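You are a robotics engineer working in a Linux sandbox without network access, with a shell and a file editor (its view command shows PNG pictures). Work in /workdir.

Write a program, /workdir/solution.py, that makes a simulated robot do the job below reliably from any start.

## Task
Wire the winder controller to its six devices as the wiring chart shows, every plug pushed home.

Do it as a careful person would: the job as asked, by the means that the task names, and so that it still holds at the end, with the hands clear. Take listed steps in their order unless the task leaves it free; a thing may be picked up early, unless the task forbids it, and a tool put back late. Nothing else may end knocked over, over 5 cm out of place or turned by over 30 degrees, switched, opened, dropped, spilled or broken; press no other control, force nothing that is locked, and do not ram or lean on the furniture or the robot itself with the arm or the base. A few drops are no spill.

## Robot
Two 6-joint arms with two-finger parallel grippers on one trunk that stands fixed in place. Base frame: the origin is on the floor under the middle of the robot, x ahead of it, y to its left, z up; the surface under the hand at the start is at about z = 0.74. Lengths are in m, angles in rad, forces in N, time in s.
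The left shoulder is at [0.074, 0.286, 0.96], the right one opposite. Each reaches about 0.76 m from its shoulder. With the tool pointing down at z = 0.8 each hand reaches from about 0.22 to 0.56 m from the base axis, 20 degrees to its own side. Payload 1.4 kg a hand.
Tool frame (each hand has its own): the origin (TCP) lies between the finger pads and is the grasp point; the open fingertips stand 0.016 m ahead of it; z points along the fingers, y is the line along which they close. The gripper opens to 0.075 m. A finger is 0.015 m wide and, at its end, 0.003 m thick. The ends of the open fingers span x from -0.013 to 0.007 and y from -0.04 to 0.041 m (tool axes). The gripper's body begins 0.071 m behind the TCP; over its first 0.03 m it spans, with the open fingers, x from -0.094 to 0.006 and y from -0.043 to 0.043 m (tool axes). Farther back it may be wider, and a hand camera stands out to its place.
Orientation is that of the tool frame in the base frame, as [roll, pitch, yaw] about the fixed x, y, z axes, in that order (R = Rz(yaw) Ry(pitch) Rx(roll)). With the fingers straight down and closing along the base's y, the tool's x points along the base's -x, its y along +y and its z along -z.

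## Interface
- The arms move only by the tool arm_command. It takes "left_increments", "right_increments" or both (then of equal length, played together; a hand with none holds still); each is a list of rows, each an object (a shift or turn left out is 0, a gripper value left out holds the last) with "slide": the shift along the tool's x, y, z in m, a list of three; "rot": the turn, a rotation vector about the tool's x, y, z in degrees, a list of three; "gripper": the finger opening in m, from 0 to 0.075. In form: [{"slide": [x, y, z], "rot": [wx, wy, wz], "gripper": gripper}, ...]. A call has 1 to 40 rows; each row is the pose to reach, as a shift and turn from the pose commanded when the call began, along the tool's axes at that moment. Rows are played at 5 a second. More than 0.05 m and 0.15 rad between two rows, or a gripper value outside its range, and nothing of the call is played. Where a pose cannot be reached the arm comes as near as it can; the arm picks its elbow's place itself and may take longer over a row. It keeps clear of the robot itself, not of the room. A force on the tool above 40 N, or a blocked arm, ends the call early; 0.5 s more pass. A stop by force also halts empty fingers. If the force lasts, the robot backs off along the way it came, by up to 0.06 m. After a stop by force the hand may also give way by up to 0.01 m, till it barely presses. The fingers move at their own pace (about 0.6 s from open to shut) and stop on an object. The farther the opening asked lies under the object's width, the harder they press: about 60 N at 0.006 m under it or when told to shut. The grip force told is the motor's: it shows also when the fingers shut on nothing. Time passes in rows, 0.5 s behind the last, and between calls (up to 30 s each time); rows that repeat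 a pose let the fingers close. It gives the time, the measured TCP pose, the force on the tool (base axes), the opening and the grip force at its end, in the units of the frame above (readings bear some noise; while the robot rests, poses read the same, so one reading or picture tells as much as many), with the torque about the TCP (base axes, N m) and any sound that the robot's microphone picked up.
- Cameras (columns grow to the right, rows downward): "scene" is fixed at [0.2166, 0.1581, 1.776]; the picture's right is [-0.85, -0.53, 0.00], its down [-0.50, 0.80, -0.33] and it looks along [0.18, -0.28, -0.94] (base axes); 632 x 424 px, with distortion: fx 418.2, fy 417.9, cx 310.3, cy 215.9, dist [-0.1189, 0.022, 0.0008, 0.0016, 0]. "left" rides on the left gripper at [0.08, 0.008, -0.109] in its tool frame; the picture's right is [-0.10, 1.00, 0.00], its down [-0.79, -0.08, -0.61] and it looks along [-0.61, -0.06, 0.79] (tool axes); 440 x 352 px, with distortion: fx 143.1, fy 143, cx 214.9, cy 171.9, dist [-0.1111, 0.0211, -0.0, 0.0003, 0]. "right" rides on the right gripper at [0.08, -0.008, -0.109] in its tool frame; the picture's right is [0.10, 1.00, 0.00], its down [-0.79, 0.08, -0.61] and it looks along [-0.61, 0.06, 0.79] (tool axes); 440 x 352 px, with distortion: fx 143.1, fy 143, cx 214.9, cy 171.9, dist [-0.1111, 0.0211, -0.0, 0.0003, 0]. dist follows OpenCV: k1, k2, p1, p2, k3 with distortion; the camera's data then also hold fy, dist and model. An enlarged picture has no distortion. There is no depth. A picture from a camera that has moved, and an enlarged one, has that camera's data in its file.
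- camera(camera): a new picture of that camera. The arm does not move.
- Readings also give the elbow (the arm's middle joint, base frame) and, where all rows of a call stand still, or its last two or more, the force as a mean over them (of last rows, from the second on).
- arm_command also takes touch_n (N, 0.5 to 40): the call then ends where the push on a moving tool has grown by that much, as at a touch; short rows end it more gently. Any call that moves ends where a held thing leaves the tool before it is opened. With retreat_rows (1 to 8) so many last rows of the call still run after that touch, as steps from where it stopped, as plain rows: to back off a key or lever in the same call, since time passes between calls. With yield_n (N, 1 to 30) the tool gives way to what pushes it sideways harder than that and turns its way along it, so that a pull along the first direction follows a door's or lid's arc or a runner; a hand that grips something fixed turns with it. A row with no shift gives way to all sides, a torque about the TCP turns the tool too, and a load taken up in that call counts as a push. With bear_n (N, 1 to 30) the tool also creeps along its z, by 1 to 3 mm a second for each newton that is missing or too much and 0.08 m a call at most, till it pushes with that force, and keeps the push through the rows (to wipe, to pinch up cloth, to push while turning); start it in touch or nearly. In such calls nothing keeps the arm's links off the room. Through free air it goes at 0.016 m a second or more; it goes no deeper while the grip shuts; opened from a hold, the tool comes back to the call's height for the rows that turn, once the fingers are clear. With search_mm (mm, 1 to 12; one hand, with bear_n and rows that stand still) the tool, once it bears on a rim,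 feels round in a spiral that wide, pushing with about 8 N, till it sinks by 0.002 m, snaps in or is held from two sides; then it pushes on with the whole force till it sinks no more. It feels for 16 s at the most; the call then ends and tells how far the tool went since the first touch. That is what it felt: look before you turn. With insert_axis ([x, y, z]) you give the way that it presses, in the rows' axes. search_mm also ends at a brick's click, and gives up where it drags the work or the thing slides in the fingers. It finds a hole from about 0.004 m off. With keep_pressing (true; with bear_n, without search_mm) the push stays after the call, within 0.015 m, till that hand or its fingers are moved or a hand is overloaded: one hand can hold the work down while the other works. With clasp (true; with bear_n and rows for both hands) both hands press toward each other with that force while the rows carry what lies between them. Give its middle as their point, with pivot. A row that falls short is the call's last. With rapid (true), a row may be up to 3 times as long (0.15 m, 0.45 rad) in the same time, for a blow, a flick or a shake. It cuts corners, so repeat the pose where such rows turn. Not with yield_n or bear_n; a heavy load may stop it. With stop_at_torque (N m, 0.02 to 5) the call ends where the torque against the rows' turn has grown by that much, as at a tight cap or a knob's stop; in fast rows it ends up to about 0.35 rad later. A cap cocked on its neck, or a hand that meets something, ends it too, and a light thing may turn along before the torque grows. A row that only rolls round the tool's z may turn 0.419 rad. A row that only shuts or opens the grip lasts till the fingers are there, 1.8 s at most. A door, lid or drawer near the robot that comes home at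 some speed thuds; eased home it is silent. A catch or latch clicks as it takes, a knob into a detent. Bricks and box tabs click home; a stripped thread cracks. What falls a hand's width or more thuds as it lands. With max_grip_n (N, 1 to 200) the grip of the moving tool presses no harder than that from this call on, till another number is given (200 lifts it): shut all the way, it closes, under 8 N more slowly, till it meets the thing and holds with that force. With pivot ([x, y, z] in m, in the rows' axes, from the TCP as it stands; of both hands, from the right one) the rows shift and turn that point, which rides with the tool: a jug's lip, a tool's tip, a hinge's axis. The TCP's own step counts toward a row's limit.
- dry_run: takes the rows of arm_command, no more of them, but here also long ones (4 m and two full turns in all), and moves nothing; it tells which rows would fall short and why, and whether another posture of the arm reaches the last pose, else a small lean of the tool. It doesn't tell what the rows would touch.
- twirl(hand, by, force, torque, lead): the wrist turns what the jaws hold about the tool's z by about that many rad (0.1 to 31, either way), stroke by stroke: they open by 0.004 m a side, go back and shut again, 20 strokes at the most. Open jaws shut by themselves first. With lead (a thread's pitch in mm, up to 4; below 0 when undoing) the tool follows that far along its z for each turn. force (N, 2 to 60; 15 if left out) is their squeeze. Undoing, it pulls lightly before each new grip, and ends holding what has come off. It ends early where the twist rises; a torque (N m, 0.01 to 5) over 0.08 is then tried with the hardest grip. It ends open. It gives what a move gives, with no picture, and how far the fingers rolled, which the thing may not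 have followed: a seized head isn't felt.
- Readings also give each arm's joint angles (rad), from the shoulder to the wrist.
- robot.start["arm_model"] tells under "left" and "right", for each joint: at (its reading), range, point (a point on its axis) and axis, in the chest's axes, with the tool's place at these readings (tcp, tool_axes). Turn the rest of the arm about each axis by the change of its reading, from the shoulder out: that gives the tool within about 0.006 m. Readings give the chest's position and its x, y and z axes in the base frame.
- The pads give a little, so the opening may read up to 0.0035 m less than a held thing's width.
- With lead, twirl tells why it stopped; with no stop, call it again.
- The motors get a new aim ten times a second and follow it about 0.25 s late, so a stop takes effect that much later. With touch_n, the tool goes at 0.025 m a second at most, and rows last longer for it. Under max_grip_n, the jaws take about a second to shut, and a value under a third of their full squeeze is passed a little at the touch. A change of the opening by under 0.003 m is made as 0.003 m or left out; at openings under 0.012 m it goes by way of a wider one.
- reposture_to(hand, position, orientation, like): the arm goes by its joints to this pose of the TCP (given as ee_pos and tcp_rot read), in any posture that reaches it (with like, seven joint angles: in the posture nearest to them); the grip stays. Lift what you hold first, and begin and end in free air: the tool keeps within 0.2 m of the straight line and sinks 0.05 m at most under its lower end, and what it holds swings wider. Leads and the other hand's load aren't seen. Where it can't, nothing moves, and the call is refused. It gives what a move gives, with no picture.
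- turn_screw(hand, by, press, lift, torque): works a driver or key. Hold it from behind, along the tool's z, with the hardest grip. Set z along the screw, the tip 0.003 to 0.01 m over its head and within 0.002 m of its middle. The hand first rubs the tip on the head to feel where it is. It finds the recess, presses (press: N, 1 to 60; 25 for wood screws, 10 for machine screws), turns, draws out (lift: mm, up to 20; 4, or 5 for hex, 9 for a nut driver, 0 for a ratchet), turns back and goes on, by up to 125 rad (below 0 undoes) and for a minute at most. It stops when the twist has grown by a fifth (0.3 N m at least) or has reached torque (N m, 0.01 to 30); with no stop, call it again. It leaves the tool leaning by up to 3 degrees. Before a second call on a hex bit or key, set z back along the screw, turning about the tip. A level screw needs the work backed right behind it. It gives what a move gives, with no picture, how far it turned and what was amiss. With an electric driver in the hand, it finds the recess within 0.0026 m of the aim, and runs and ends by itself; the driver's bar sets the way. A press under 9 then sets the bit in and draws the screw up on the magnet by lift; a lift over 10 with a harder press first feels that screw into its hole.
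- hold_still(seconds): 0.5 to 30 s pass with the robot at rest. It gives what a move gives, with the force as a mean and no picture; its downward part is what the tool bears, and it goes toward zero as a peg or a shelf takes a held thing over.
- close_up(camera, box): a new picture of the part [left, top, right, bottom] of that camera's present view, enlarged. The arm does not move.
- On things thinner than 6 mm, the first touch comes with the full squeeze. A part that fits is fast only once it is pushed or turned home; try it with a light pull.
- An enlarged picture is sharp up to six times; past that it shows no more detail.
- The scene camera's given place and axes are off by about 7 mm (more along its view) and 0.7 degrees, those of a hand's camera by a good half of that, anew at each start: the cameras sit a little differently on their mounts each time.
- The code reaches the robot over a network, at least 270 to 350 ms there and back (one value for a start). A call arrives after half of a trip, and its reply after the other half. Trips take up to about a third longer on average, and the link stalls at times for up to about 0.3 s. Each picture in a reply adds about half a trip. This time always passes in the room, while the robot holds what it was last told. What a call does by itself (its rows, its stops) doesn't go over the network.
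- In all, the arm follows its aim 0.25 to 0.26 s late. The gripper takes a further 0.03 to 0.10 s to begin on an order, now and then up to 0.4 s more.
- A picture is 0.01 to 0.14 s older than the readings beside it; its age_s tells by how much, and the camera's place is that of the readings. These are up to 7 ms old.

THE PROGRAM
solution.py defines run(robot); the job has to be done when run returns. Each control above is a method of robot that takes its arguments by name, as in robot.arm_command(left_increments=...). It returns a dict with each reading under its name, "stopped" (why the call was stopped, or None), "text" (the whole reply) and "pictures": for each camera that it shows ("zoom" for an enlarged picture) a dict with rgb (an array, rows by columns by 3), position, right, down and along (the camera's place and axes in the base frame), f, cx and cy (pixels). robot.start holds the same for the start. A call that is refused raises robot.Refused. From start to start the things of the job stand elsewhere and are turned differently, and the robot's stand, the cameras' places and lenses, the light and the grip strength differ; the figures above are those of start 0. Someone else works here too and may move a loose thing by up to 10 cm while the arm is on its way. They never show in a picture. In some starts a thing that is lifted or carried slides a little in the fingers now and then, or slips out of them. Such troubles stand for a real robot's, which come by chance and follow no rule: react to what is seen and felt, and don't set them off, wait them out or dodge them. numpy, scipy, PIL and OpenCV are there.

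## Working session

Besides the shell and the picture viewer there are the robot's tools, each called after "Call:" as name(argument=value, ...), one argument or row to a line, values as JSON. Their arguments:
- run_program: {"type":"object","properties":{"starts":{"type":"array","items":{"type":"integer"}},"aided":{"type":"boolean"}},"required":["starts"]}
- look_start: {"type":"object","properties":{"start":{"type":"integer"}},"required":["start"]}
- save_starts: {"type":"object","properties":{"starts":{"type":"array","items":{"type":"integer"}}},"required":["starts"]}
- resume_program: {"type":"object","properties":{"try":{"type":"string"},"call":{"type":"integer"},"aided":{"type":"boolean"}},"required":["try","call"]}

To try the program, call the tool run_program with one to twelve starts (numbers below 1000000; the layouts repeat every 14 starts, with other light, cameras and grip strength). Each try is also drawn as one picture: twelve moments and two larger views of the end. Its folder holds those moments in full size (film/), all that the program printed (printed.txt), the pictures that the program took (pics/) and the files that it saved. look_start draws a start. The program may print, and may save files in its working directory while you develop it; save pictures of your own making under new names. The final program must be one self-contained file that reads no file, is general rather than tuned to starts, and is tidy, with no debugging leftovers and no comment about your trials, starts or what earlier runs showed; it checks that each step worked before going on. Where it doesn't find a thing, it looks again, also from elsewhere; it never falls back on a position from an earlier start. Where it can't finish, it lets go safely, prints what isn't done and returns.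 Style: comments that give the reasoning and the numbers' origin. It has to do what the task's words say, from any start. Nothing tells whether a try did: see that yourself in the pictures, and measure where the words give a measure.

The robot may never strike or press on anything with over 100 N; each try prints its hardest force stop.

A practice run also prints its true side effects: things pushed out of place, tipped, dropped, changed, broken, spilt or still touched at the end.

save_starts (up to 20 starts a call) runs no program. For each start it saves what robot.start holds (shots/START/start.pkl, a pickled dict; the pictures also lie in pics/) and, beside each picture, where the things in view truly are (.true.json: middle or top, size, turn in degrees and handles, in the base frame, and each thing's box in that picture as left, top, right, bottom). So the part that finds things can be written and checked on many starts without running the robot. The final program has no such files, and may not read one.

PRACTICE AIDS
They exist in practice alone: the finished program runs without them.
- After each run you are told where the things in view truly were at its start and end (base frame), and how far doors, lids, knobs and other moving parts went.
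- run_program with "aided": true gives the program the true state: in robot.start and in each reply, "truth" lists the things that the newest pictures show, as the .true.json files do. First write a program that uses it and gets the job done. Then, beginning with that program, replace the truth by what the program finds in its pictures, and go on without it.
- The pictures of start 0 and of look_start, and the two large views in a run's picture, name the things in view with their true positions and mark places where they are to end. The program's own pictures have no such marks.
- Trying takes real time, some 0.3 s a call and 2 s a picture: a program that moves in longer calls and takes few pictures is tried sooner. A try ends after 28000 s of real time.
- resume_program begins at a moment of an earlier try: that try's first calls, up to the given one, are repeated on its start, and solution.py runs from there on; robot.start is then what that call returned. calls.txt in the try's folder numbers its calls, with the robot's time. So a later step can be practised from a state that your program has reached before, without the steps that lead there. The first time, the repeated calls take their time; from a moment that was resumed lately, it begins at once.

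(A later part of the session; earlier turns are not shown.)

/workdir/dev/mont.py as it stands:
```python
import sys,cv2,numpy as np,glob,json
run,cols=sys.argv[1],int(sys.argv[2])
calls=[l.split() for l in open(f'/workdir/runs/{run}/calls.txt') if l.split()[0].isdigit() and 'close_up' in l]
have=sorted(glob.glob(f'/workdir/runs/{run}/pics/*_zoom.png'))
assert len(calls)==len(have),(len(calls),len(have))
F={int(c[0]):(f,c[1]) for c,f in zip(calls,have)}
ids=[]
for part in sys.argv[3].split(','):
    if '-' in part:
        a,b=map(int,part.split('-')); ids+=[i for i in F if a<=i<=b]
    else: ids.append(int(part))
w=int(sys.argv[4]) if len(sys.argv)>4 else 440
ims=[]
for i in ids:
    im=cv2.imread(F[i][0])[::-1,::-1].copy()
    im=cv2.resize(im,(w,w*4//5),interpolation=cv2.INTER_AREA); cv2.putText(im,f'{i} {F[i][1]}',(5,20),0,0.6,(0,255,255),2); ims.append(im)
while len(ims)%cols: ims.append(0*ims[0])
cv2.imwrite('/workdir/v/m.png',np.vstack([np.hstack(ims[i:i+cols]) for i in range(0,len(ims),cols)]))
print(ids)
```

View /workdir/v/m.png

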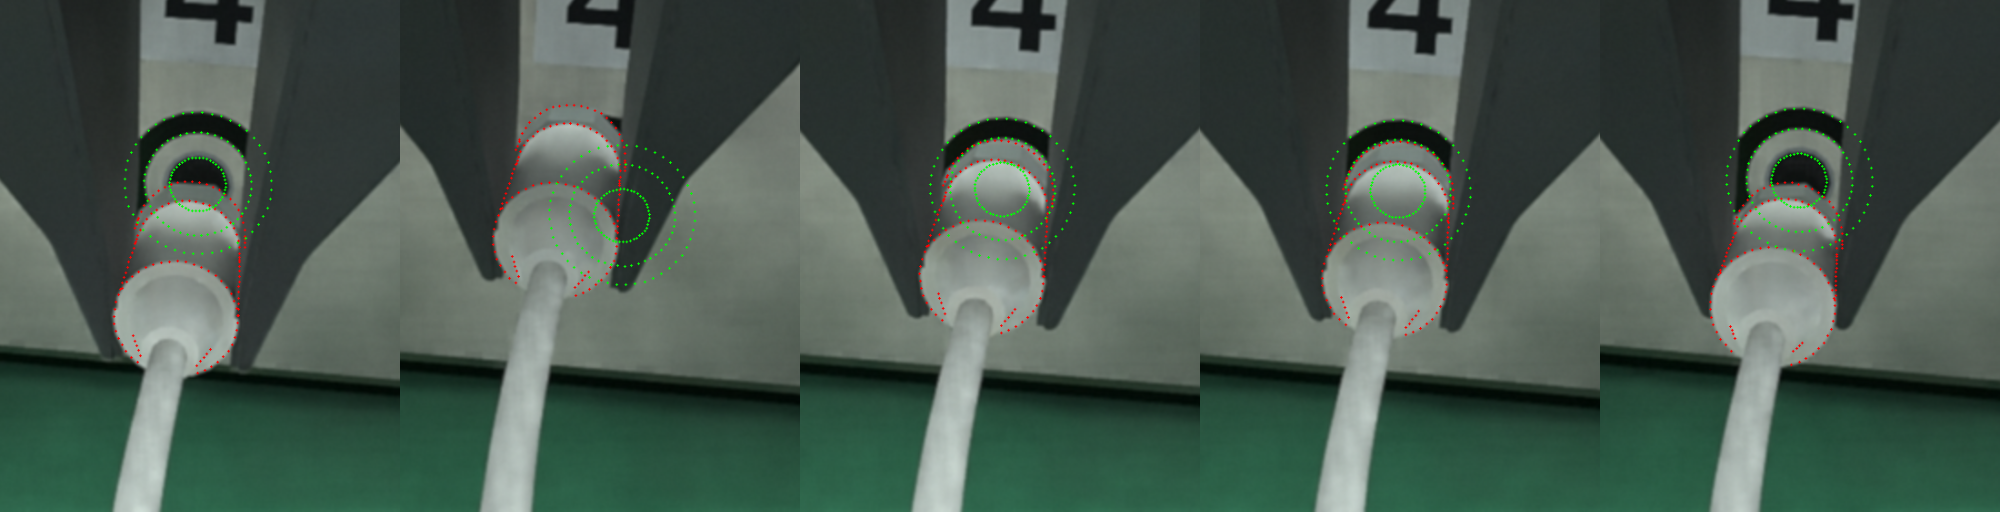

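Call:
run_program(
  starts=[126,113,114,115,118,120],
)

```text
start 126: the program ran to its end; ended at 830 s after 306 calls; force stops 0; side effects: none; picture: runs/044_start126/film.png
truly, at the start (base frame, m): orange lead middle [0.342, -0.021, 0.743]; orange plug middle [0.319, 0.212, 0.748], turned 5.0 degrees; orange plug middle [0.364, -0.254, 0.748], turned -174.0 degrees; purple lead middle [0.52, -0.221, 0.743]; purple plug middle [0.467, 0.007, 0.748], turned 13.0 degrees; purple plug middle [0.573, -0.448, 0.748], turned -167.0 degrees; yellow lead middle [0.425, -0.181, 0.743]; yellow plug middle [0.401, 0.052, 0.748], turned 6.0 degrees; yellow plug middle [0.448, -0.413, 0.748], turned -175.0 degrees; red lead middle [0.302, -0.123, 0.743]; red plug middle [0.311, 0.111, 0.748], turned -2.0 degrees; red plug middle [0.292, -0.357, 0.748], turned 178.0 degrees; blue lead middle [0.527, -0.051, 0.743]; blue plug middle [0.537, 0.183, 0.748], turned -3.0 degrees; blue plug middle [0.516, -0.284, 0.749], turned 175.0 degrees; white lead middle [0.416, -0.035, 0.744]
truly, at the end (base frame, m): orange lead middle [0.373, 0.043, 0.758]; orange plug middle [0.335, 0.224, 0.782], turned 0.0 degrees; orange plug middle [0.554, -0.01, 0.781], turned -91.0 degrees; purple lead middle [0.411, 0.028, 0.759]; purple plug middle [0.425, 0.224, 0.782], turned 0.0 degrees; purple plug middle [0.554, -0.07, 0.782], turned -90.0 degrees; yellow lead middle [0.439, 0.091, 0.759]; yellow plug middle [0.515, 0.224, 0.782], turned -1.0 degrees; yellow plug middle [0.554, 0.05, 0.782], turned -90.0 degrees; red lead middle [0.38, -0.257, 0.76]; red plug middle [0.335, -0.424, 0.781], turned 179.0 degrees; red plug middle [0.554, -0.25, 0.782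], turned -91.0 degrees; blue lead middle [0.41, -0.242, 0.759]; blue plug middle [0.554, -0.19, 0.782], turned -90.0 degrees; blue plug middle [0.425, -0.424, 0.782], turned -180.0 degrees; white lead middle [0.457, -0.236, 0.759]
The yellow lead goes from controller socket 1 to left socket 3
The orange lead goes from controller socket 2 to left socket 1
The purple lead goes from controller socket 3 to left socket 2
The white lead goes from controller socket 4 to right socket 1
The blue lead goes from controller socket 5 to right socket 2
The red lead goes from controller socket 6 to right socket 3
Connection of the blue lead by the right hand
Connection of the blue lead by the right hand
Connection of the white lead by the right hand
Connection of the white lead by the right hand
Connection of the red lead by the right hand
Connection of the red lead by the right hand
Connection of the yellow lead by the left hand
Connection of the yellow lead by the left hand
Trouble: the yellow plug did not go home
Connection of the yellow lead by the left hand
Connection of the purple lead by the right hand
Connection of the purple lead by the left hand
Trouble: the purple plug did not go home
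Connection of the purple lead by the right hand
Connection of the orange lead by the right hand
Connection of the orange lead by the right hand
All twelve plugs are home.

start 113: the program ran to its end; ended at 656 s after 241 calls; force stops 0; side effects: none; picture: runs/044_start113/film.png
truly, at the start (base frame, m): orange lead middle [0.304, -0.046, 0.743]; orange plug middle [0.283, 0.187, 0.748], turned 5.0 degrees; orange plug middle [0.325, -0.279, 0.748], turned -175.0 degrees; purple lead middle [0.471, -0.259, 0.743]; purple plug middle [0.426, -0.03, 0.748], turned 11.0 degrees; purple plug middle [0.515, -0.489, 0.748], turned -169.0 degrees; yellow lead middle [0.369, -0.179, 0.743]; yellow plug middle [0.341, 0.04, 0.748], turned -13.0 degrees; yellow plug middle [0.43, -0.396, 0.748], turned -178.0 degrees; red lead middle [0.261, -0.126, 0.743]; red plug middle [0.25, 0.108, 0.748], turned 3.0 degrees; red plug middle [0.272, -0.36, 0.748], turned -177.0 degrees; blue lead middle [0.511, -0.014, 0.743]; blue plug middle [0.542, 0.218, 0.748], turned -8.0 degrees; blue plug middle [0.48, -0.246, 0.748], turned 173.0 degrees; white lead middle [0.379, -0.075, 0.744]
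truly, at the end (base frame, m): orange lead middle [0.323, 0.044, 0.76]; orange plug middle [0.285, 0.224, 0.782], turned 0.0 degrees; orange plug middle [0.504, -0.01, 0.782], turned -90.0 degrees; purple lead middle [0.362, 0.027, 0.759]; purple plug middle [0.375, 0.224, 0.782], turned 0.0 degrees; purple plug middle [0.504, -0.07, 0.782], turned -90.0 degrees; yellow lead middle [0.462, 0.085, 0.759]; yellow plug middle [0.465, 0.223, 0.782], turned -1.0 degrees; yellow plug middle [0.504, 0.05, 0.782], turned -90.0 degrees; red lead middle [0.331, -0.256, 0.759]; red plug middle [0.285, -0.424, 0.782], turned -180.0 degrees; red plug middle [0.504, -0.25, 0.782], turned -90.0 degrees; blue lead middle [0.389, -0.228, 0.761]; blue plug middle [0.504, -0.19, 0.782], turned -90.0 degrees; blue plug middle [0.375, -0.424, 0.782], turned 180.0 degrees; white lead middle [0.409, -0.232, 0.761]
The yellow lead goes from controller socket 1 to left socket 3
The orange lead goes from controller socket 2 to left socket 1
The purple lead goes from controller socket 3 to left socket 2
The white lead goes from controller socket 4 to right socket 1
The blue lead goes from controller socket 5 to right socket 2
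The red lead goes from controller socket 6 to right socket 3
Connection of the blue lead by the right hand
Connection of the blue lead by the right hand
Connection of the red lead by the right hand
Connection of the red lead by the right hand
Connection of the white lead by the right hand
Connection of the white lead by the right hand
Connection of the yellow lead by the right hand
Connection of the yellow lead by the left hand
Connection of the purple lead by the right hand
Connection of the purple lead by the left hand
Connection of the orange lead by the right hand
Connection of the orange lead by the left hand
All twelve plugs are home.

start 114: the program ran to its end; ended at 1290 s after 480 calls; force stops 0; side effects: none; picture: runs/044_start114/film.png
truly, at the start (base frame, m): orange lead middle [0.286, -0.022, 0.743]; orange plug middle [0.298, 0.212, 0.748], turned -3.0 degrees; orange plug middle [0.275, -0.256, 0.748], turned 177.0 degrees; purple lead middle [0.41, -0.134, 0.744]; purple plug middle [0.46, 0.094, 0.748], turned -8.0 degrees; purple plug middle [0.375, -0.364, 0.748], turned -177.0 degrees; yellow lead middle [0.305, -0.154, 0.743]; yellow plug middle [0.297, 0.08, 0.748], turned -1.0 degrees; yellow plug middle [0.318, -0.388, 0.748], turned -177.0 degrees; red lead middle [0.221, -0.077, 0.743]; red plug middle [0.234, 0.157, 0.748], turned -3.0 degrees; red plug middle [0.207, -0.31, 0.748], turned 177.0 degrees; blue lead middle [0.408, -0.069, 0.744]; blue plug middle [0.401, 0.164, 0.748], turned -5.0 degrees; blue plug middle [0.426, -0.301, 0.748], turned -177.0 degrees; white lead middle [0.411, -0.013, 0.743]
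truly, at the end (base frame, m): orange lead middle [0.273, 0.043, 0.76]; orange plug middle [0.235, 0.224, 0.782], turned 0.0 degrees; orange plug middle [0.454, -0.01, 0.782], turned -90.0 degrees; purple lead middle [0.312, 0.025, 0.76]; purple plug middle [0.454, -0.07, 0.782], turned -89.0 degrees; purple plug middle [0.325, 0.224, 0.782], turned 0.0 degrees; yellow lead middle [0.416, 0.082, 0.758]; yellow plug middle [0.415, 0.224, 0.782], turned 0.0 degrees; yellow plug middle [0.454, 0.05, 0.782], turned -91.0 degrees; red lead middle [0.287, -0.252, 0.762]; red plug middle [0.235, -0.424, 0.782], turned -180.0 degrees; red plug middle [0.454, -0.25, 0.782], turned -91.0 degrees; blue lead middle [0.315, -0.238, 0.759]; blue plug middle [0.325, -0.424, 0.782], turned -179.0 degrees; blue plug middle [0.454, -0.19, 0.782], turned -91.0 degrees; white lead middle [0.357, -0.238, 0.761]
Trouble: the left hand was stopped on its way: row 16 (row 16: joint 4 at its end (1 is at the shoulder); short by 0.005 m and 0.017 rad)
The yellow lead goes from controller socket 1 to left socket 3
The orange lead goes from controller socket 2 to left socket 1
The purple lead goes from controller socket 3 to left socket 2
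The white lead goes from controller socket 4 to right socket 1
The blue lead goes from controller socket 5 to right socket 2
The red lead goes from controller socket 6 to right socket 3
Connection of the blue lead by the right hand
Connection of the blue lead by the right hand
Connection of the blue lead by the right hand
Connection of the white lead by the right hand
Connection of the white lead by the right hand
Trouble: the white plug has shifted in the fingers
Connection of the white lead by the right hand
Connection of the red lead by the right hand
Connection of the red lead by the right hand
Connection of the orange lead by the right hand
Connection of the orange lead by the right hand
Connection of the orange lead by the right hand
Connection of the orange lead by the left hand
Trouble: the left hand was stopped on its way: row 23 (row 23: the arm would meet the robot's body; short by 0.022 m and 0.035 rad)
Connection of the orange lead by the left hand
Trouble: the fingers were held up
Connection of the yellow lead by the right hand
Connection of the yellow lead by the left hand
Connection of the yellow lead by the right hand
Connection of the yellow lead by the left hand
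Connection of the purple lead by the right hand
Connection of the purple lead by the right hand
Connection of the purple lead by the right hand
Connection of the purple lead by the right hand
Connection of the purple lead by the right hand
Connection of the orange lead by the right hand
Trouble: the orange plug cannot be pushed home as it is held
Connection of the orange lead by the right hand
Connection of the orange lead by the right hand
All twelve plugs are home.

start 115: the program ran to its end; ended at 700 s after 249 calls; force stops 1, the hardest at 41 N; side effects: none; picture: runs/044_start115/film.png
truly, at the start (base frame, m): orange lead middle [0.321, 0.0, 0.743]; orange plug middle [0.327, 0.234, 0.748], turned -2.0 degrees; orange plug middle [0.314, -0.233, 0.748], turned 178.0 degrees; purple lead middle [0.471, -0.119, 0.744]; purple plug middle [0.43, 0.111, 0.749], turned 19.0 degrees; purple plug middle [0.507, -0.35, 0.748], turned -167.0 degrees; yellow lead middle [0.377, -0.1, 0.743]; yellow plug middle [0.351, 0.132, 0.748], turned 7.0 degrees; yellow plug middle [0.404, -0.333, 0.748], turned -174.0 degrees; red lead middle [0.275, -0.079, 0.743]; red plug middle [0.24, 0.153, 0.748], turned 8.0 degrees; red plug middle [0.309, -0.31, 0.748], turned -172.0 degrees; blue lead middle [0.514, 0.058, 0.743]; blue plug middle [0.537, 0.291, 0.748], turned -8.0 degrees; blue plug middle [0.496, -0.175, 0.748], turned 178.0 degrees; white lead middle [0.453, 0.015, 0.744]
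truly, at the end (base frame, m): orange lead middle [0.323, 0.094, 0.76]; orange plug middle [0.285, 0.274, 0.782], turned 0.0 degrees; orange plug middle [0.503, 0.04, 0.782], turned -90.0 degrees; purple lead middle [0.363, 0.075, 0.758]; purple plug middle [0.504, -0.02, 0.782], turned -90.0 degrees; purple plug middle [0.375, 0.274, 0.782], turned -1.0 degrees; yellow lead middle [0.404, 0.119, 0.765]; yellow plug middle [0.465, 0.274, 0.782], turned 0.0 degrees; yellow plug middle [0.504, 0.1, 0.782], turned -90.0 degrees; red lead middle [0.329, -0.208, 0.761]; red plug middle [0.285, -0.374, 0.782], turned 180.0 degrees; red plug middle [0.504, -0.2, 0.782], turned -90.0 degrees; blue lead middle [0.37, -0.221, 0.775]; blue plug middle [0.503, -0.141, 0.782], turned -89.0 degrees; blue plug middle [0.375, -0.374, 0.782], turned -180.0 degrees; white lead middle [0.41, -0.186, 0.761]
The yellow lead goes from controller socket 1 to left socket 3
The orange lead goes from controller socket 2 to left socket 1
The purple lead goes from controller socket 3 to left socket 2
The white lead goes from controller socket 4 to right socket 1
The blue lead goes from controller socket 5 to right socket 2
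The red lead goes from controller socket 6 to right socket 3
Connection of the blue lead by the left hand
Connection of the blue lead by the right hand
Connection of the yellow lead by the left hand
Connection of the yellow lead by the left hand
Connection of the purple lead by the right hand
Connection of the purple lead by the left hand
Connection of the white lead by the right hand
Connection of the white lead by the right hand
Connection of the white lead by the right hand
Connection of the red lead by the right hand
Connection of the red lead by the right hand
Connection of the orange lead by the right hand
Connection of the orange lead by the left hand
All twelve plugs are home.

start 118: the program ran to its end; ended at 938 s after 331 calls; force stops 1, the hardest at 40 N; side effects: none; picture: runs/044_start118/film.png
truly, at the start (base frame, m): orange lead middle [0.223, -0.036, 0.744]; orange plug middle [0.256, 0.196, 0.748], turned -8.0 degrees; orange plug middle [0.178, -0.265, 0.749], turned 168.0 degrees; purple lead middle [0.418, -0.147, 0.744]; purple plug middle [0.375, 0.075, 0.748], turned -5.0 degrees; purple plug middle [0.455, -0.369, 0.748], turned 172.0 degrees; yellow lead middle [0.308, -0.174, 0.743]; yellow plug middle [0.277, 0.058, 0.748], turned 8.0 degrees; yellow plug middle [0.338, -0.406, 0.748], turned -172.0 degrees; red lead middle [0.189, -0.129, 0.743]; red plug middle [0.182, 0.103, 0.748], turned 2.0 degrees; red plug middle [0.204, -0.361, 0.748], turned 178.0 degrees; blue lead middle [0.417, -0.117, 0.743]; blue plug middle [0.431, 0.116, 0.748], turned -1.0 degrees; blue plug middle [0.391, -0.35, 0.748], turned 174.0 degrees; white lead middle [0.344, -0.063, 0.743]
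truly, at the end (base frame, m): orange lead middle [0.272, 0.044, 0.759]; orange plug middle [0.235, 0.224, 0.782], turned 0.0 degrees; orange plug middle [0.454, -0.01, 0.782], turned -89.0 degrees; purple lead middle [0.312, 0.026, 0.76]; purple plug middle [0.325, 0.224, 0.782], turned -1.0 degrees; purple plug middle [0.454, -0.07, 0.782], turned -90.0 degrees; yellow lead middle [0.433, 0.066, 0.767]; yellow plug middle [0.454, 0.05, 0.782], turned 93.0 degrees; yellow plug middle [0.415, 0.224, 0.782], turned 177.0 degrees; red lead middle [0.28, -0.256, 0.76]; red plug middle [0.454, -0.25, 0.782], turned -91.0 degrees; red plug middle [0.235, -0.424, 0.782], turned -180.0 degrees; blue lead middle [0.311, -0.242, 0.759]; blue plug middle [0.454, -0.19, 0.782], turned -91.0 degrees; blue plug middle [0.325, -0.424, 0.782], turned -180.0 degrees; white lead middle [0.356, -0.234, 0.762]
The yellow lead goes from controller socket 1 to left socket 3
The orange lead goes from controller socket 2 to left socket 1
The purple lead goes from controller socket 3 to left socket 2
The white lead goes from controller socket 4 to right socket 1
The blue lead goes from controller socket 5 to right socket 2
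The red lead goes from controller socket 6 to right socket 3
Connection of the blue lead by the right hand
Connection of the blue lead by the right hand
Connection of the orange lead by the right hand
Connection of the orange lead by the right hand
Connection of the purple lead by the right hand
Connection of the purple lead by the right hand
Connection of the purple lead by the right hand
Connection of the red lead by the right hand
Connection of the red lead by the right hand
Connection of the white lead by the right hand
Connection of the white lead by the right hand
Relaying of the yellow lead by the right hand
Connection of the yellow lead by the right hand
Connection of the yellow lead by the right hand
Connection of the yellow lead by the right hand
Relaying of the yellow lead by the right hand
Trouble: the right hand was stopped on its way: stopped in row 20 (right hand): the force on the tool passed its limit at 40 N (the readings are from after the stop); the commanded pose is now the measured one
Connection of the yellow lead by the left hand
Trouble: no clear way for the left hand
Connection of the yellow lead by the left hand
Trouble: the fingers shut on the wrong thing
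Connection of the yellow lead by the left hand
All twelve plugs are home.

start 120: the program ran to its end; ended at 791 s after 274 calls; force stops 0; side effects: none; picture: runs/044_start120/film.png
truly, at the start (base frame, m): orange lead middle [0.343, -0.047, 0.743]; orange plug middle [0.35, 0.187, 0.748], turned -2.0 degrees; orange plug middle [0.336, -0.281, 0.748], turned 178.0 degrees; purple lead middle [0.446, -0.176, 0.743]; purple plug middle [0.454, 0.058, 0.748], turned -2.0 degrees; purple plug middle [0.438, -0.409, 0.748], turned 178.0 degrees; yellow lead middle [0.387, -0.173, 0.743]; yellow plug middle [0.401, 0.06, 0.748], turned -4.0 degrees; yellow plug middle [0.372, -0.407, 0.748], turned 176.0 degrees; red lead middle [0.291, -0.045, 0.743]; red plug middle [0.287, 0.189, 0.748], turned 1.0 degrees; red plug middle [0.294, -0.279, 0.748], turned -179.0 degrees; blue lead middle [0.56, -0.127, 0.743]; blue plug middle [0.554, 0.107, 0.748], turned 5.0 degrees; blue plug middle [0.545, -0.36, 0.748], turned 175.0 degrees; white lead middle [0.542, -0.032, 0.743]
truly, at the end (base frame, m): orange lead middle [0.374, 0.042, 0.76]; orange plug middle [0.335, 0.224, 0.782], turned 0.0 degrees; orange plug middle [0.554, -0.01, 0.782], turned -90.0 degrees; purple lead middle [0.41, 0.028, 0.76]; purple plug middle [0.425, 0.224, 0.782], turned -1.0 degrees; purple plug middle [0.554, -0.07, 0.782], turned -90.0 degrees; yellow lead middle [0.442, 0.089, 0.764]; yellow plug middle [0.515, 0.224, 0.782], turned -2.0 degrees; yellow plug middle [0.554, 0.05, 0.782], turned -89.0 degrees; red lead middle [0.39, -0.252, 0.762]; red plug middle [0.335, -0.424, 0.782], turned -180.0 degrees; red plug middle [0.554, -0.25, 0.782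], turned -90.0 degrees; blue lead middle [0.415, -0.237, 0.759]; blue plug middle [0.554, -0.19, 0.782], turned -90.0 degrees; blue plug middle [0.425, -0.424, 0.782], turned -180.0 degrees; white lead middle [0.508, -0.212, 0.78]
The yellow lead goes from controller socket 1 to left socket 3
The orange lead goes from controller socket 2 to left socket 1
The purple lead goes from controller socket 3 to left socket 2
The white lead goes from controller socket 4 to right socket 1
The blue lead goes from controller socket 5 to right socket 2
The red lead goes from controller socket 6 to right socket 3
Connection of the blue lead by the right hand
Connection of the blue lead by the right hand
Connection of the white lead by the right hand
Trouble: the white plug is no longer where it was seen
Connection of the red lead by the right hand
Connection of the red lead by the right hand
Connection of the purple lead by the right hand
Connection of the purple lead by the right hand
Connection of the orange lead by the right hand
Connection of the orange lead by the right hand
Connection of the white lead by the left hand
Connection of the white lead by the right hand
Connection of the yellow lead by the left hand
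Connection of the yellow lead by the left hand
Connection of the yellow lead by the left hand
All twelve plugs are home.
```

```bash
cd /workdir; for r in 126 113 114 115 118 120; do ids=$(grep close_up runs/044_start$r/calls.txt | tail -n 5 | awk '{printf "%s,",$1}' | sed 's/,$//'); python dev/mont.py 044_start$r 5 $ids 380; cp v/m.png v/r$r.png; done; python -c "
import cv2,numpy as np
cv2.imwrite('v/m.png',np.vstack([cv2.imread(f'v/r{n}.png') for n in (126,113,114)]))
cv2.imwrite('v/a.png',np.vstack([cv2.imread(f'v/r{n}.png') for n in (115,118,120)]))"
```

```text
[293, 298, 300, 302, 305]
[228, 233, 235, 237, 240]
[468, 472, 474, 476, 479]
[235, 240, 243, 245, 248]
[318, 323, 325, 327, 330]
[261, 266, 268, 270, 273]
```

View /workdir/v/m.png

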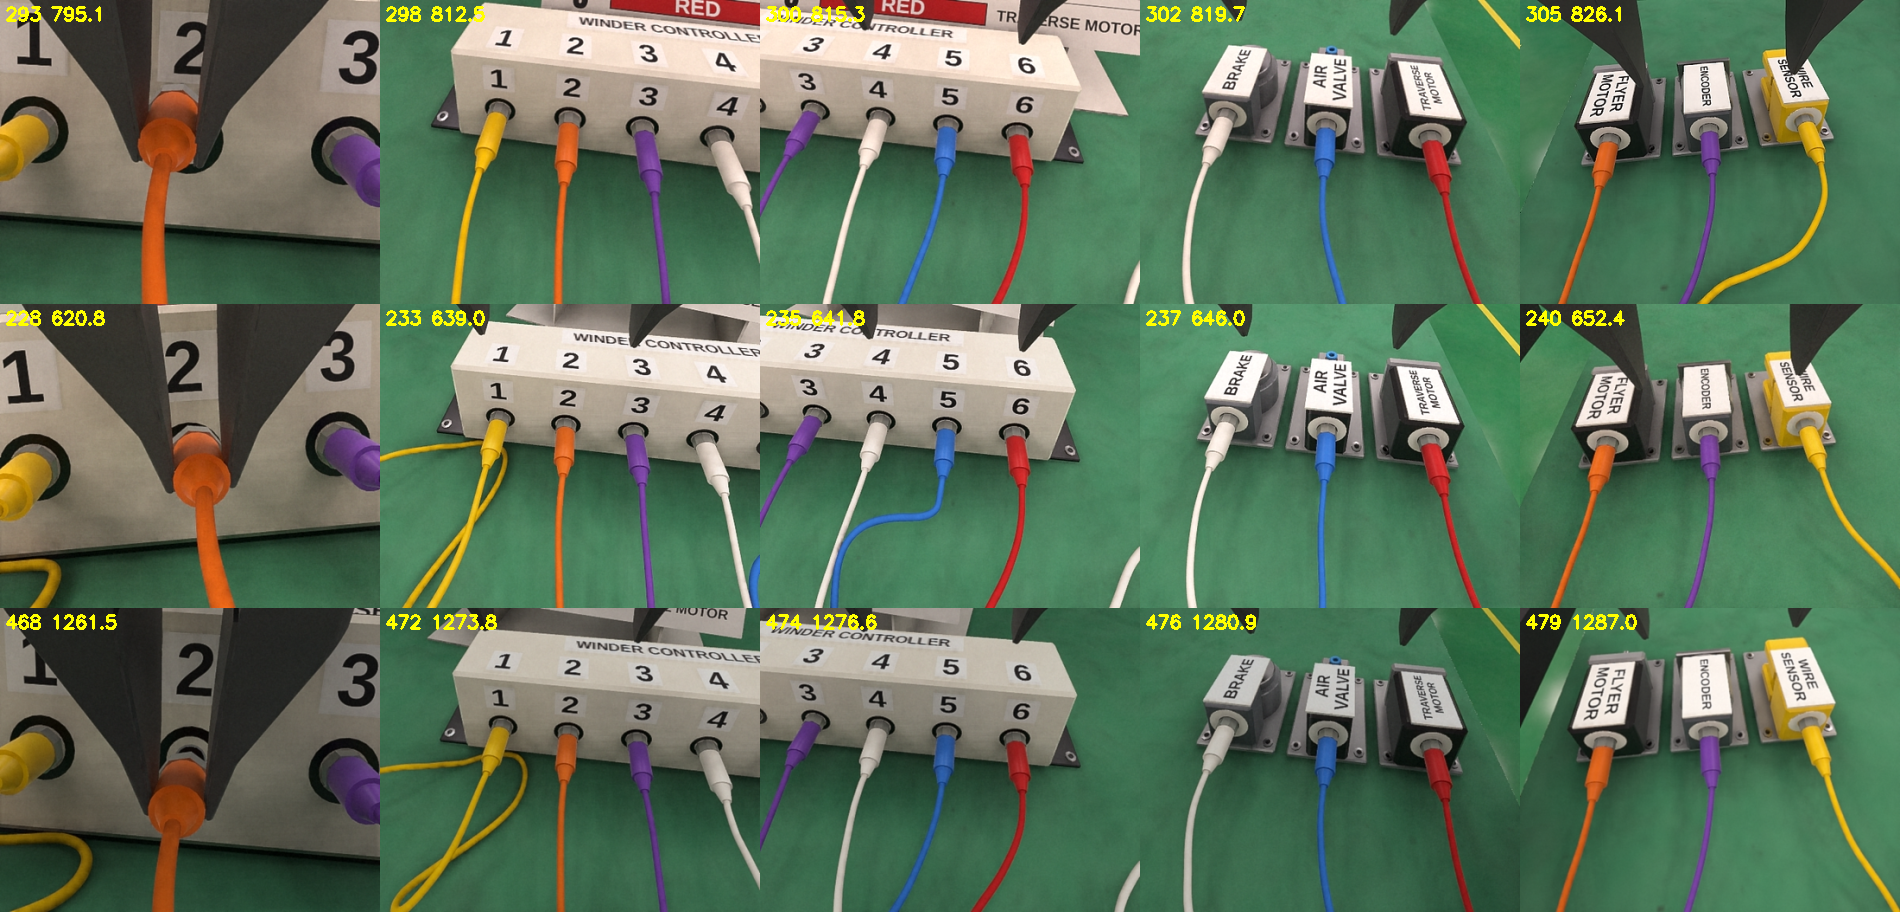

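View /workdir/v/a.png

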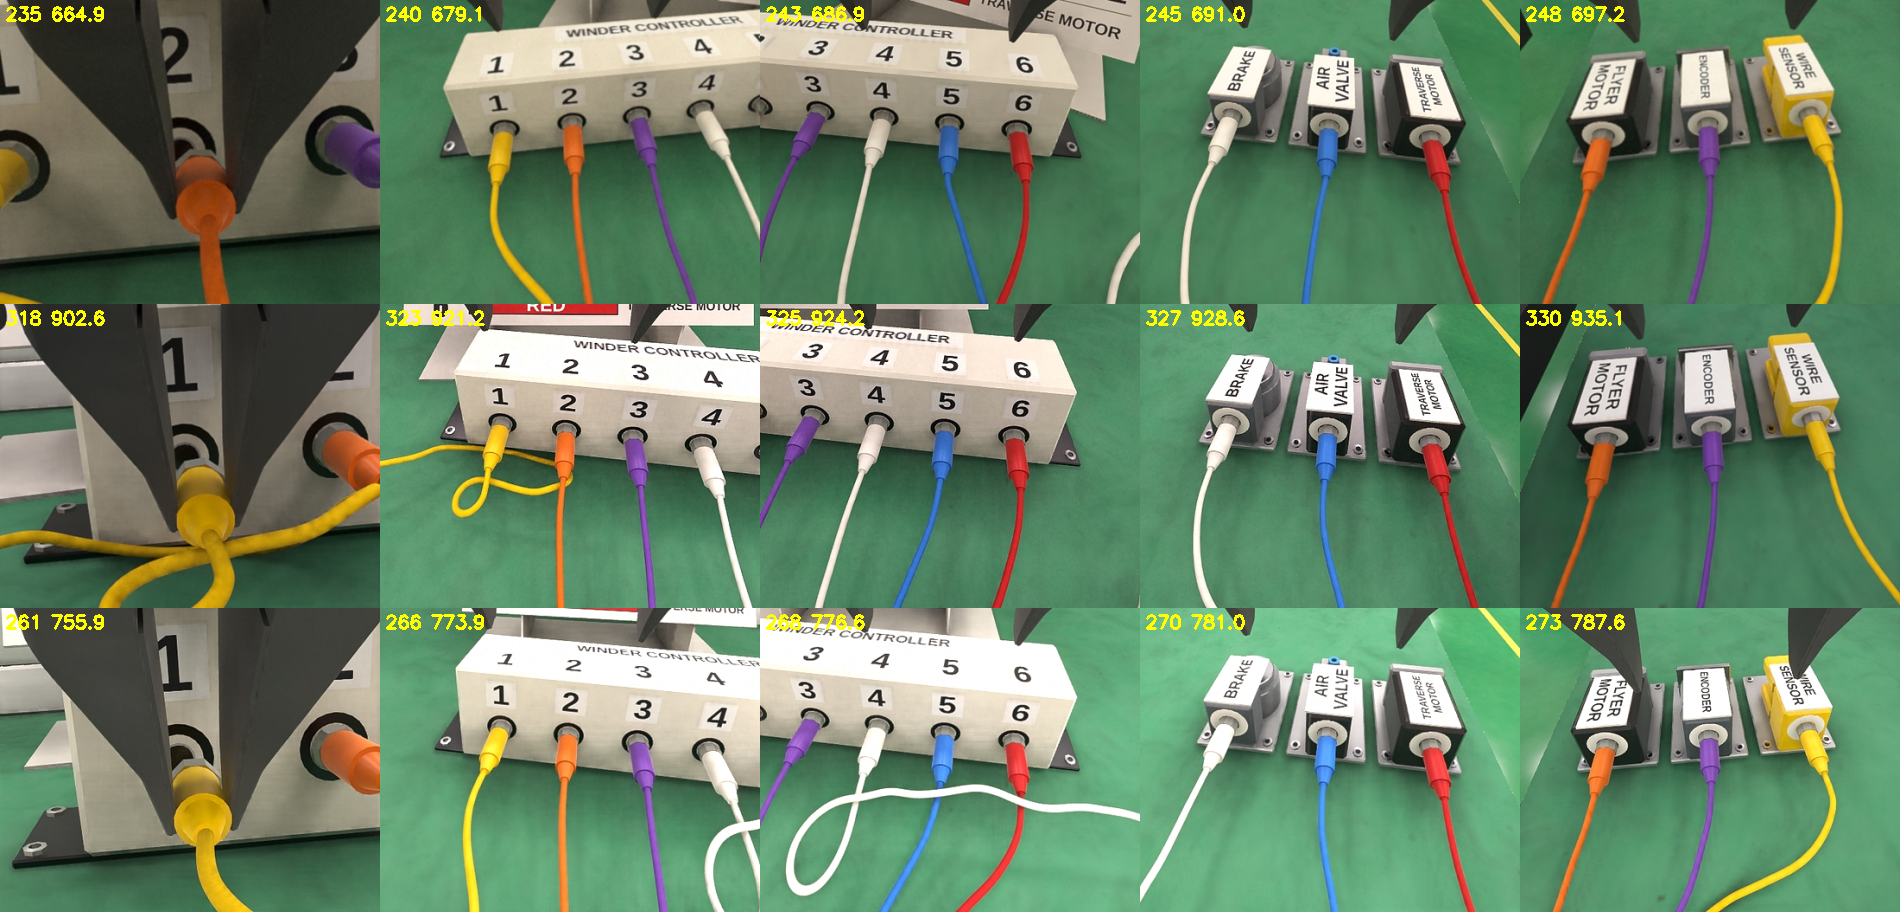

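```bash
cd /workdir; grep -n -i "open(\|pickle\|truth\|trial\|earlier run\|layout\|debug\|dbg\|TODO\|imwrite\|np\.load\|sleep" solution.py; grep -n "print(" solution.py | cut -c1-150; grep -n -i "start" solution.py | grep "#\|\"\"\"" | cut -c1-160; sed -n '/^# ---- .*[Rr]ings/,/^# ---- Plugs in pictures/p' solution.py; sed -n '/^# ---- .*chart/,/^# ---- Room to move/p' solution.py
```

```text
2246:        print(f"{type(step).__name__} of the {step.colour} lead by the {step.arm.side} hand")
2283:                print(f"The plug in {spelt(name)} stands out by {1000 * np.median(seen):.1f} mm")
2296:            print(f"The {colour} lead goes from", " to ".join(map(spelt, names)))
2304:            print("Trouble:", trouble)
2324:        print("; ".join(self.not_done()) or ("All twelve plugs are home." if self.wiring else "Nothing is wired."))
858:    """Corners of convex solids that cover a plug: pin, nut and barrel, cone and the start of the cord."""
921:    """How far along a cord each of its points is from the start; hidden stretches are bridged the shortest way."""
2013:        """The cheapest way to pull a begun lead out of its socket and start it anew. Its loose plug need not
# ---- The wiring chart ----------------------------------------------------------------------
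# A row of the chart gives a controller socket (1 to 6 from the top), a bar in the lead's colour and a device's
# name. The names are not spelt out here: each is compared with the labels on the devices, which have the same type.
LABEL_MIDDLE, LABEL_SIZE = (0.032, 0.0, 0.027), (0.064, 0.042)     # the card on a device, from its socket
# The chart leans back behind the controller, up to 0.15 m to either side. Its bars end at its middle.
CHART_MIDDLE = 0.19, 0.0, 0.15                     # from the controller's sockets
CHART_RANGE = corners((-0.12, -0.34, -0.12), (0.12, 0.36, 0.12))       # round that, where it may stand
CHART_EXTENT = corners((-0.09, -0.22, -0.12), (0.09, 0.22, 0.12))      # round its true middle
CHART_FOOT_Z = BENCH_Z + 0.109                     # the height of its lowest row


def text_line(grey):
    """The text on a patch of paper, set in one line of a standard size, and its length in letter heights."""
    ink = 1 - grey / np.percentile(grey, 85)
    for axis in (0, 1):                            # rules and edges run right across the patch; letters do not
        ink = np.maximum(ink - np.percentile(ink, 2, axis, keepdims=True), 0).astype(np.float32)
    ink = np.maximum(ink - 0.15 * np.percentile(ink, 99), 0)
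    amount = np.percentile(ink, 90, 1)             # a short line counts as much as a long one
    bands = np.flatnonzero(np.diff(np.r_[0, amount > 0.4 * amount.max(), 0])).reshape(-1, 2)
    parts = []
    for top, bottom in bands:
        if bottom - top > 0.6 * np.diff(bands).max():
            amount = ink[top:bottom].mean(0)
            first, last = np.flatnonzero(amount > 0.3 * amount.max())[[0, -1]]
            word = ink[top:bottom, first:last + 1]
            parts += [np.zeros((16, 7), np.float32), cv2.resize(word, (1 + 16 * word.shape[1] // len(word), 16))]
    line = np.hstack(parts[1:]) if parts else ink
    return cv2.GaussianBlur(cv2.resize(line, (160, 16), interpolation=cv2.INTER_AREA), (0, 0), 1.5), line.shape[1] / 16


def text_likeness(first, second):
    """Up to 1 for two lines of text: their correlation, less their difference in length."""
    correlation = np.nan_to_num(cv2.matchTemplate(first[0], second[0][:, 3:-3], cv2.TM_CCOEFF_NORMED)).max()
    return correlation - abs(math.log(first[1] / second[1])) / 2


def device_label(view, socket):
    """The text on a device, which reads from the robot's side; None unless the view shows the whole card."""
    step = 0.0004
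    size = [round(side / step) for side in LABEL_SIZE]
    down, right = np.mgrid[-0.028:0.028:step, -0.039:0.039:step][..., None]
    rightward = socket[:3, 0] * np.sign(-socket[1, 0])
    pixels = view.project(carry(socket, LABEL_MIDDLE) + right * rightward + down * np.cross(rightward, UP))
    if pick_pixels(view, masks_of(view)["fingers"], pixels[25:-25, 25:-25], outside=True).any():
        return None
    grey = sample(view.rgb.min(2), pixels)
    paper = cv2.morphologyEx(grey, cv2.MORPH_CLOSE, np.ones((15, 15)))
    left, top = cv2.minMaxLoc(cv2.matchTemplate(paper, np.ones(size[::-1], np.float32), cv2.TM_CCORR))[3]
    return text_line(grey[top + 8:top + size[1] - 8, left + 5:left + size[0] - 5])


def colour_bar(view, colour, place):
    """The ends of the largest long bar of a colour near a place that has paper all round it, left one first; else None."""
    masks, rightward = masks_of(view), view.project(place - 0.01 * ACROSS) - view.project(place)
    mask = cv2.morphologyEx((masks[colour] & hull_mask(view, [place + CHART_RANGE])).astype(np.uint8),
                            cv2.MORPH_OPEN, np.ones((2, 2)))
    pieces = sorted(cv2.findContours(mask, cv2.RETR_EXTERNAL, cv2.CHAIN_APPROX_SIMPLE)[0], key=cv2.contourArea)[-6:]
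    # Its lettering may cut a bar in two.
    hulls = [cv2.convexHull(np.concatenate(pair)) for pair in itertools.combinations_with_replacement(pieces, 2)]
    for hull in sorted(hulls, key=cv2.contourArea, reverse=True):
        bar = cv2.fillConvexPoly(0 * mask, hull, 1)
        rim = cv2.dilate(bar, np.ones((7, 7))) > cv2.dilate(bar, np.ones((5, 5)))
        if (bar.sum() > 60 and mask[bar > 0].mean() > 0.45 and masks["grey"][rim].mean() > 0.6
                and view.inside(hull, 1).all()):
            pixels = np.argwhere(bar)[:, ::-1]
            spread, axes = np.linalg.eigh(np.cov(pixels.T))
            if spread[1] > 6 * spread[0]:
                half = axes[:, 1] * math.sqrt(3 * spread[1]) * np.sign(axes[:, 1] @ rightward)
                return pixels.mean(0) + [-half, half]
    return None


def chart_bars(view, place):
    """The bars that a view shows of the chart, which stands near a place: colour -> its ends."""
    return {colour: ends for colour in HUES if (ends := colour_bar(view, colour, place)) is not None}


def chart_middle(view, place):
    """A better guess than this place, if the view shows any bar."""
    ends = [ends[1] for ends in chart_bars(view, place).values()]
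    return carry(view.camera, view.rays(np.median(ends, 0)) * norm(place - view.eye)) if ends else place


def chart_readings(view, place):
    """Ways to read a view of the chart: the rows' colours, their names, and the frame of the lowest bar's end.

    The white bar does not stand out from the paper. It is in the row that leaves the others evenly spaced.
    """
    bars, downward = chart_bars(view, place), view.project(place - 0.01 * unit(UP + AHEAD / 2)) - view.project(place)
    if len(bars) < len(HUES):
        return
    across = np.mean([ends[1] - ends[0] for ends in bars.values()], 0) @ [[0, 1], [-1, 0]]
    order = sorted(bars, key=lambda colour: bars[colour].mean(0) @ across * (across @ downward))
    pixels = np.concatenate([bars[colour] for colour in order])
    # In bar lengths and rows, a name stands from 1.04 to 1.92 and is under 0.8 high.
    strip = np.stack(np.meshgrid(np.linspace(1.04, 1.92, 234), np.linspace(-0.4, 0.4, 48)), -1)
    for white in range(6):
        colours = [*order[:white], "white", *order[white:]]
        ends = np.array([[(end, colours.index(colour)) for colour in order for end in (0, 1)]], float)
        squared = cv2.findHomography(ends, pixels)[0]
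        # With the gap in a wrong row, some bar is a quarter of a row off or more.
        if (squared is not None
                and np.abs(cv2.perspectiveTransform(pixels[None], np.linalg.inv(squared)) - ends).max() < 0.1):
            names = [text_line(sample(view.rgb[..., 1], cv2.perspectiveTransform(strip + (0, row), squared)))
                     for row in range(6)]
            left, right = view.on_level(cv2.perspectiveTransform(np.array([[[0.0, 5], [1, 5]]]), squared)[0], CHART_FOOT_Z)
            yield colours, names, frame(right, unit(np.cross(left - right, UP)))


def match_chart(readings, labels):
    """The wiring that fits best (colour -> its two sockets) and the chart's frame, if that leaves no doubt.

    labels: socket name -> that device's text, from one view or more.
    """
    best, devices = (-math.inf, None), list(labels)
    for colours, names, chart in readings if all(labels.values()) else []:
        likeness = np.array([[max(text_likeness(name, text) for text in labels[device]) for device in devices]
                             for name in names])
        matched = linear_sum_assignment(likeness, maximize=True)[1]
        likeness = likeness[:, matched]
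        own = np.diag(likeness)
        # Each name must be like its label, and no two may fit nearly as well the other way round.
        margin = (own + own[:, None] - likeness - likeness.T + np.eye(6)).min()
        wiring = {colour: (("controller", row), devices[device])
                  for row, (colour, device) in enumerate(zip(colours, matched))}
        best = max(best, (own.sum(), (wiring, chart) if own.min() > 0.3 and margin > 0.45 else None),
                   key=lambda item: item[0])
    return best[1]


# ---- Room to move, and ways to hold a plug -------------------------------------------------
```

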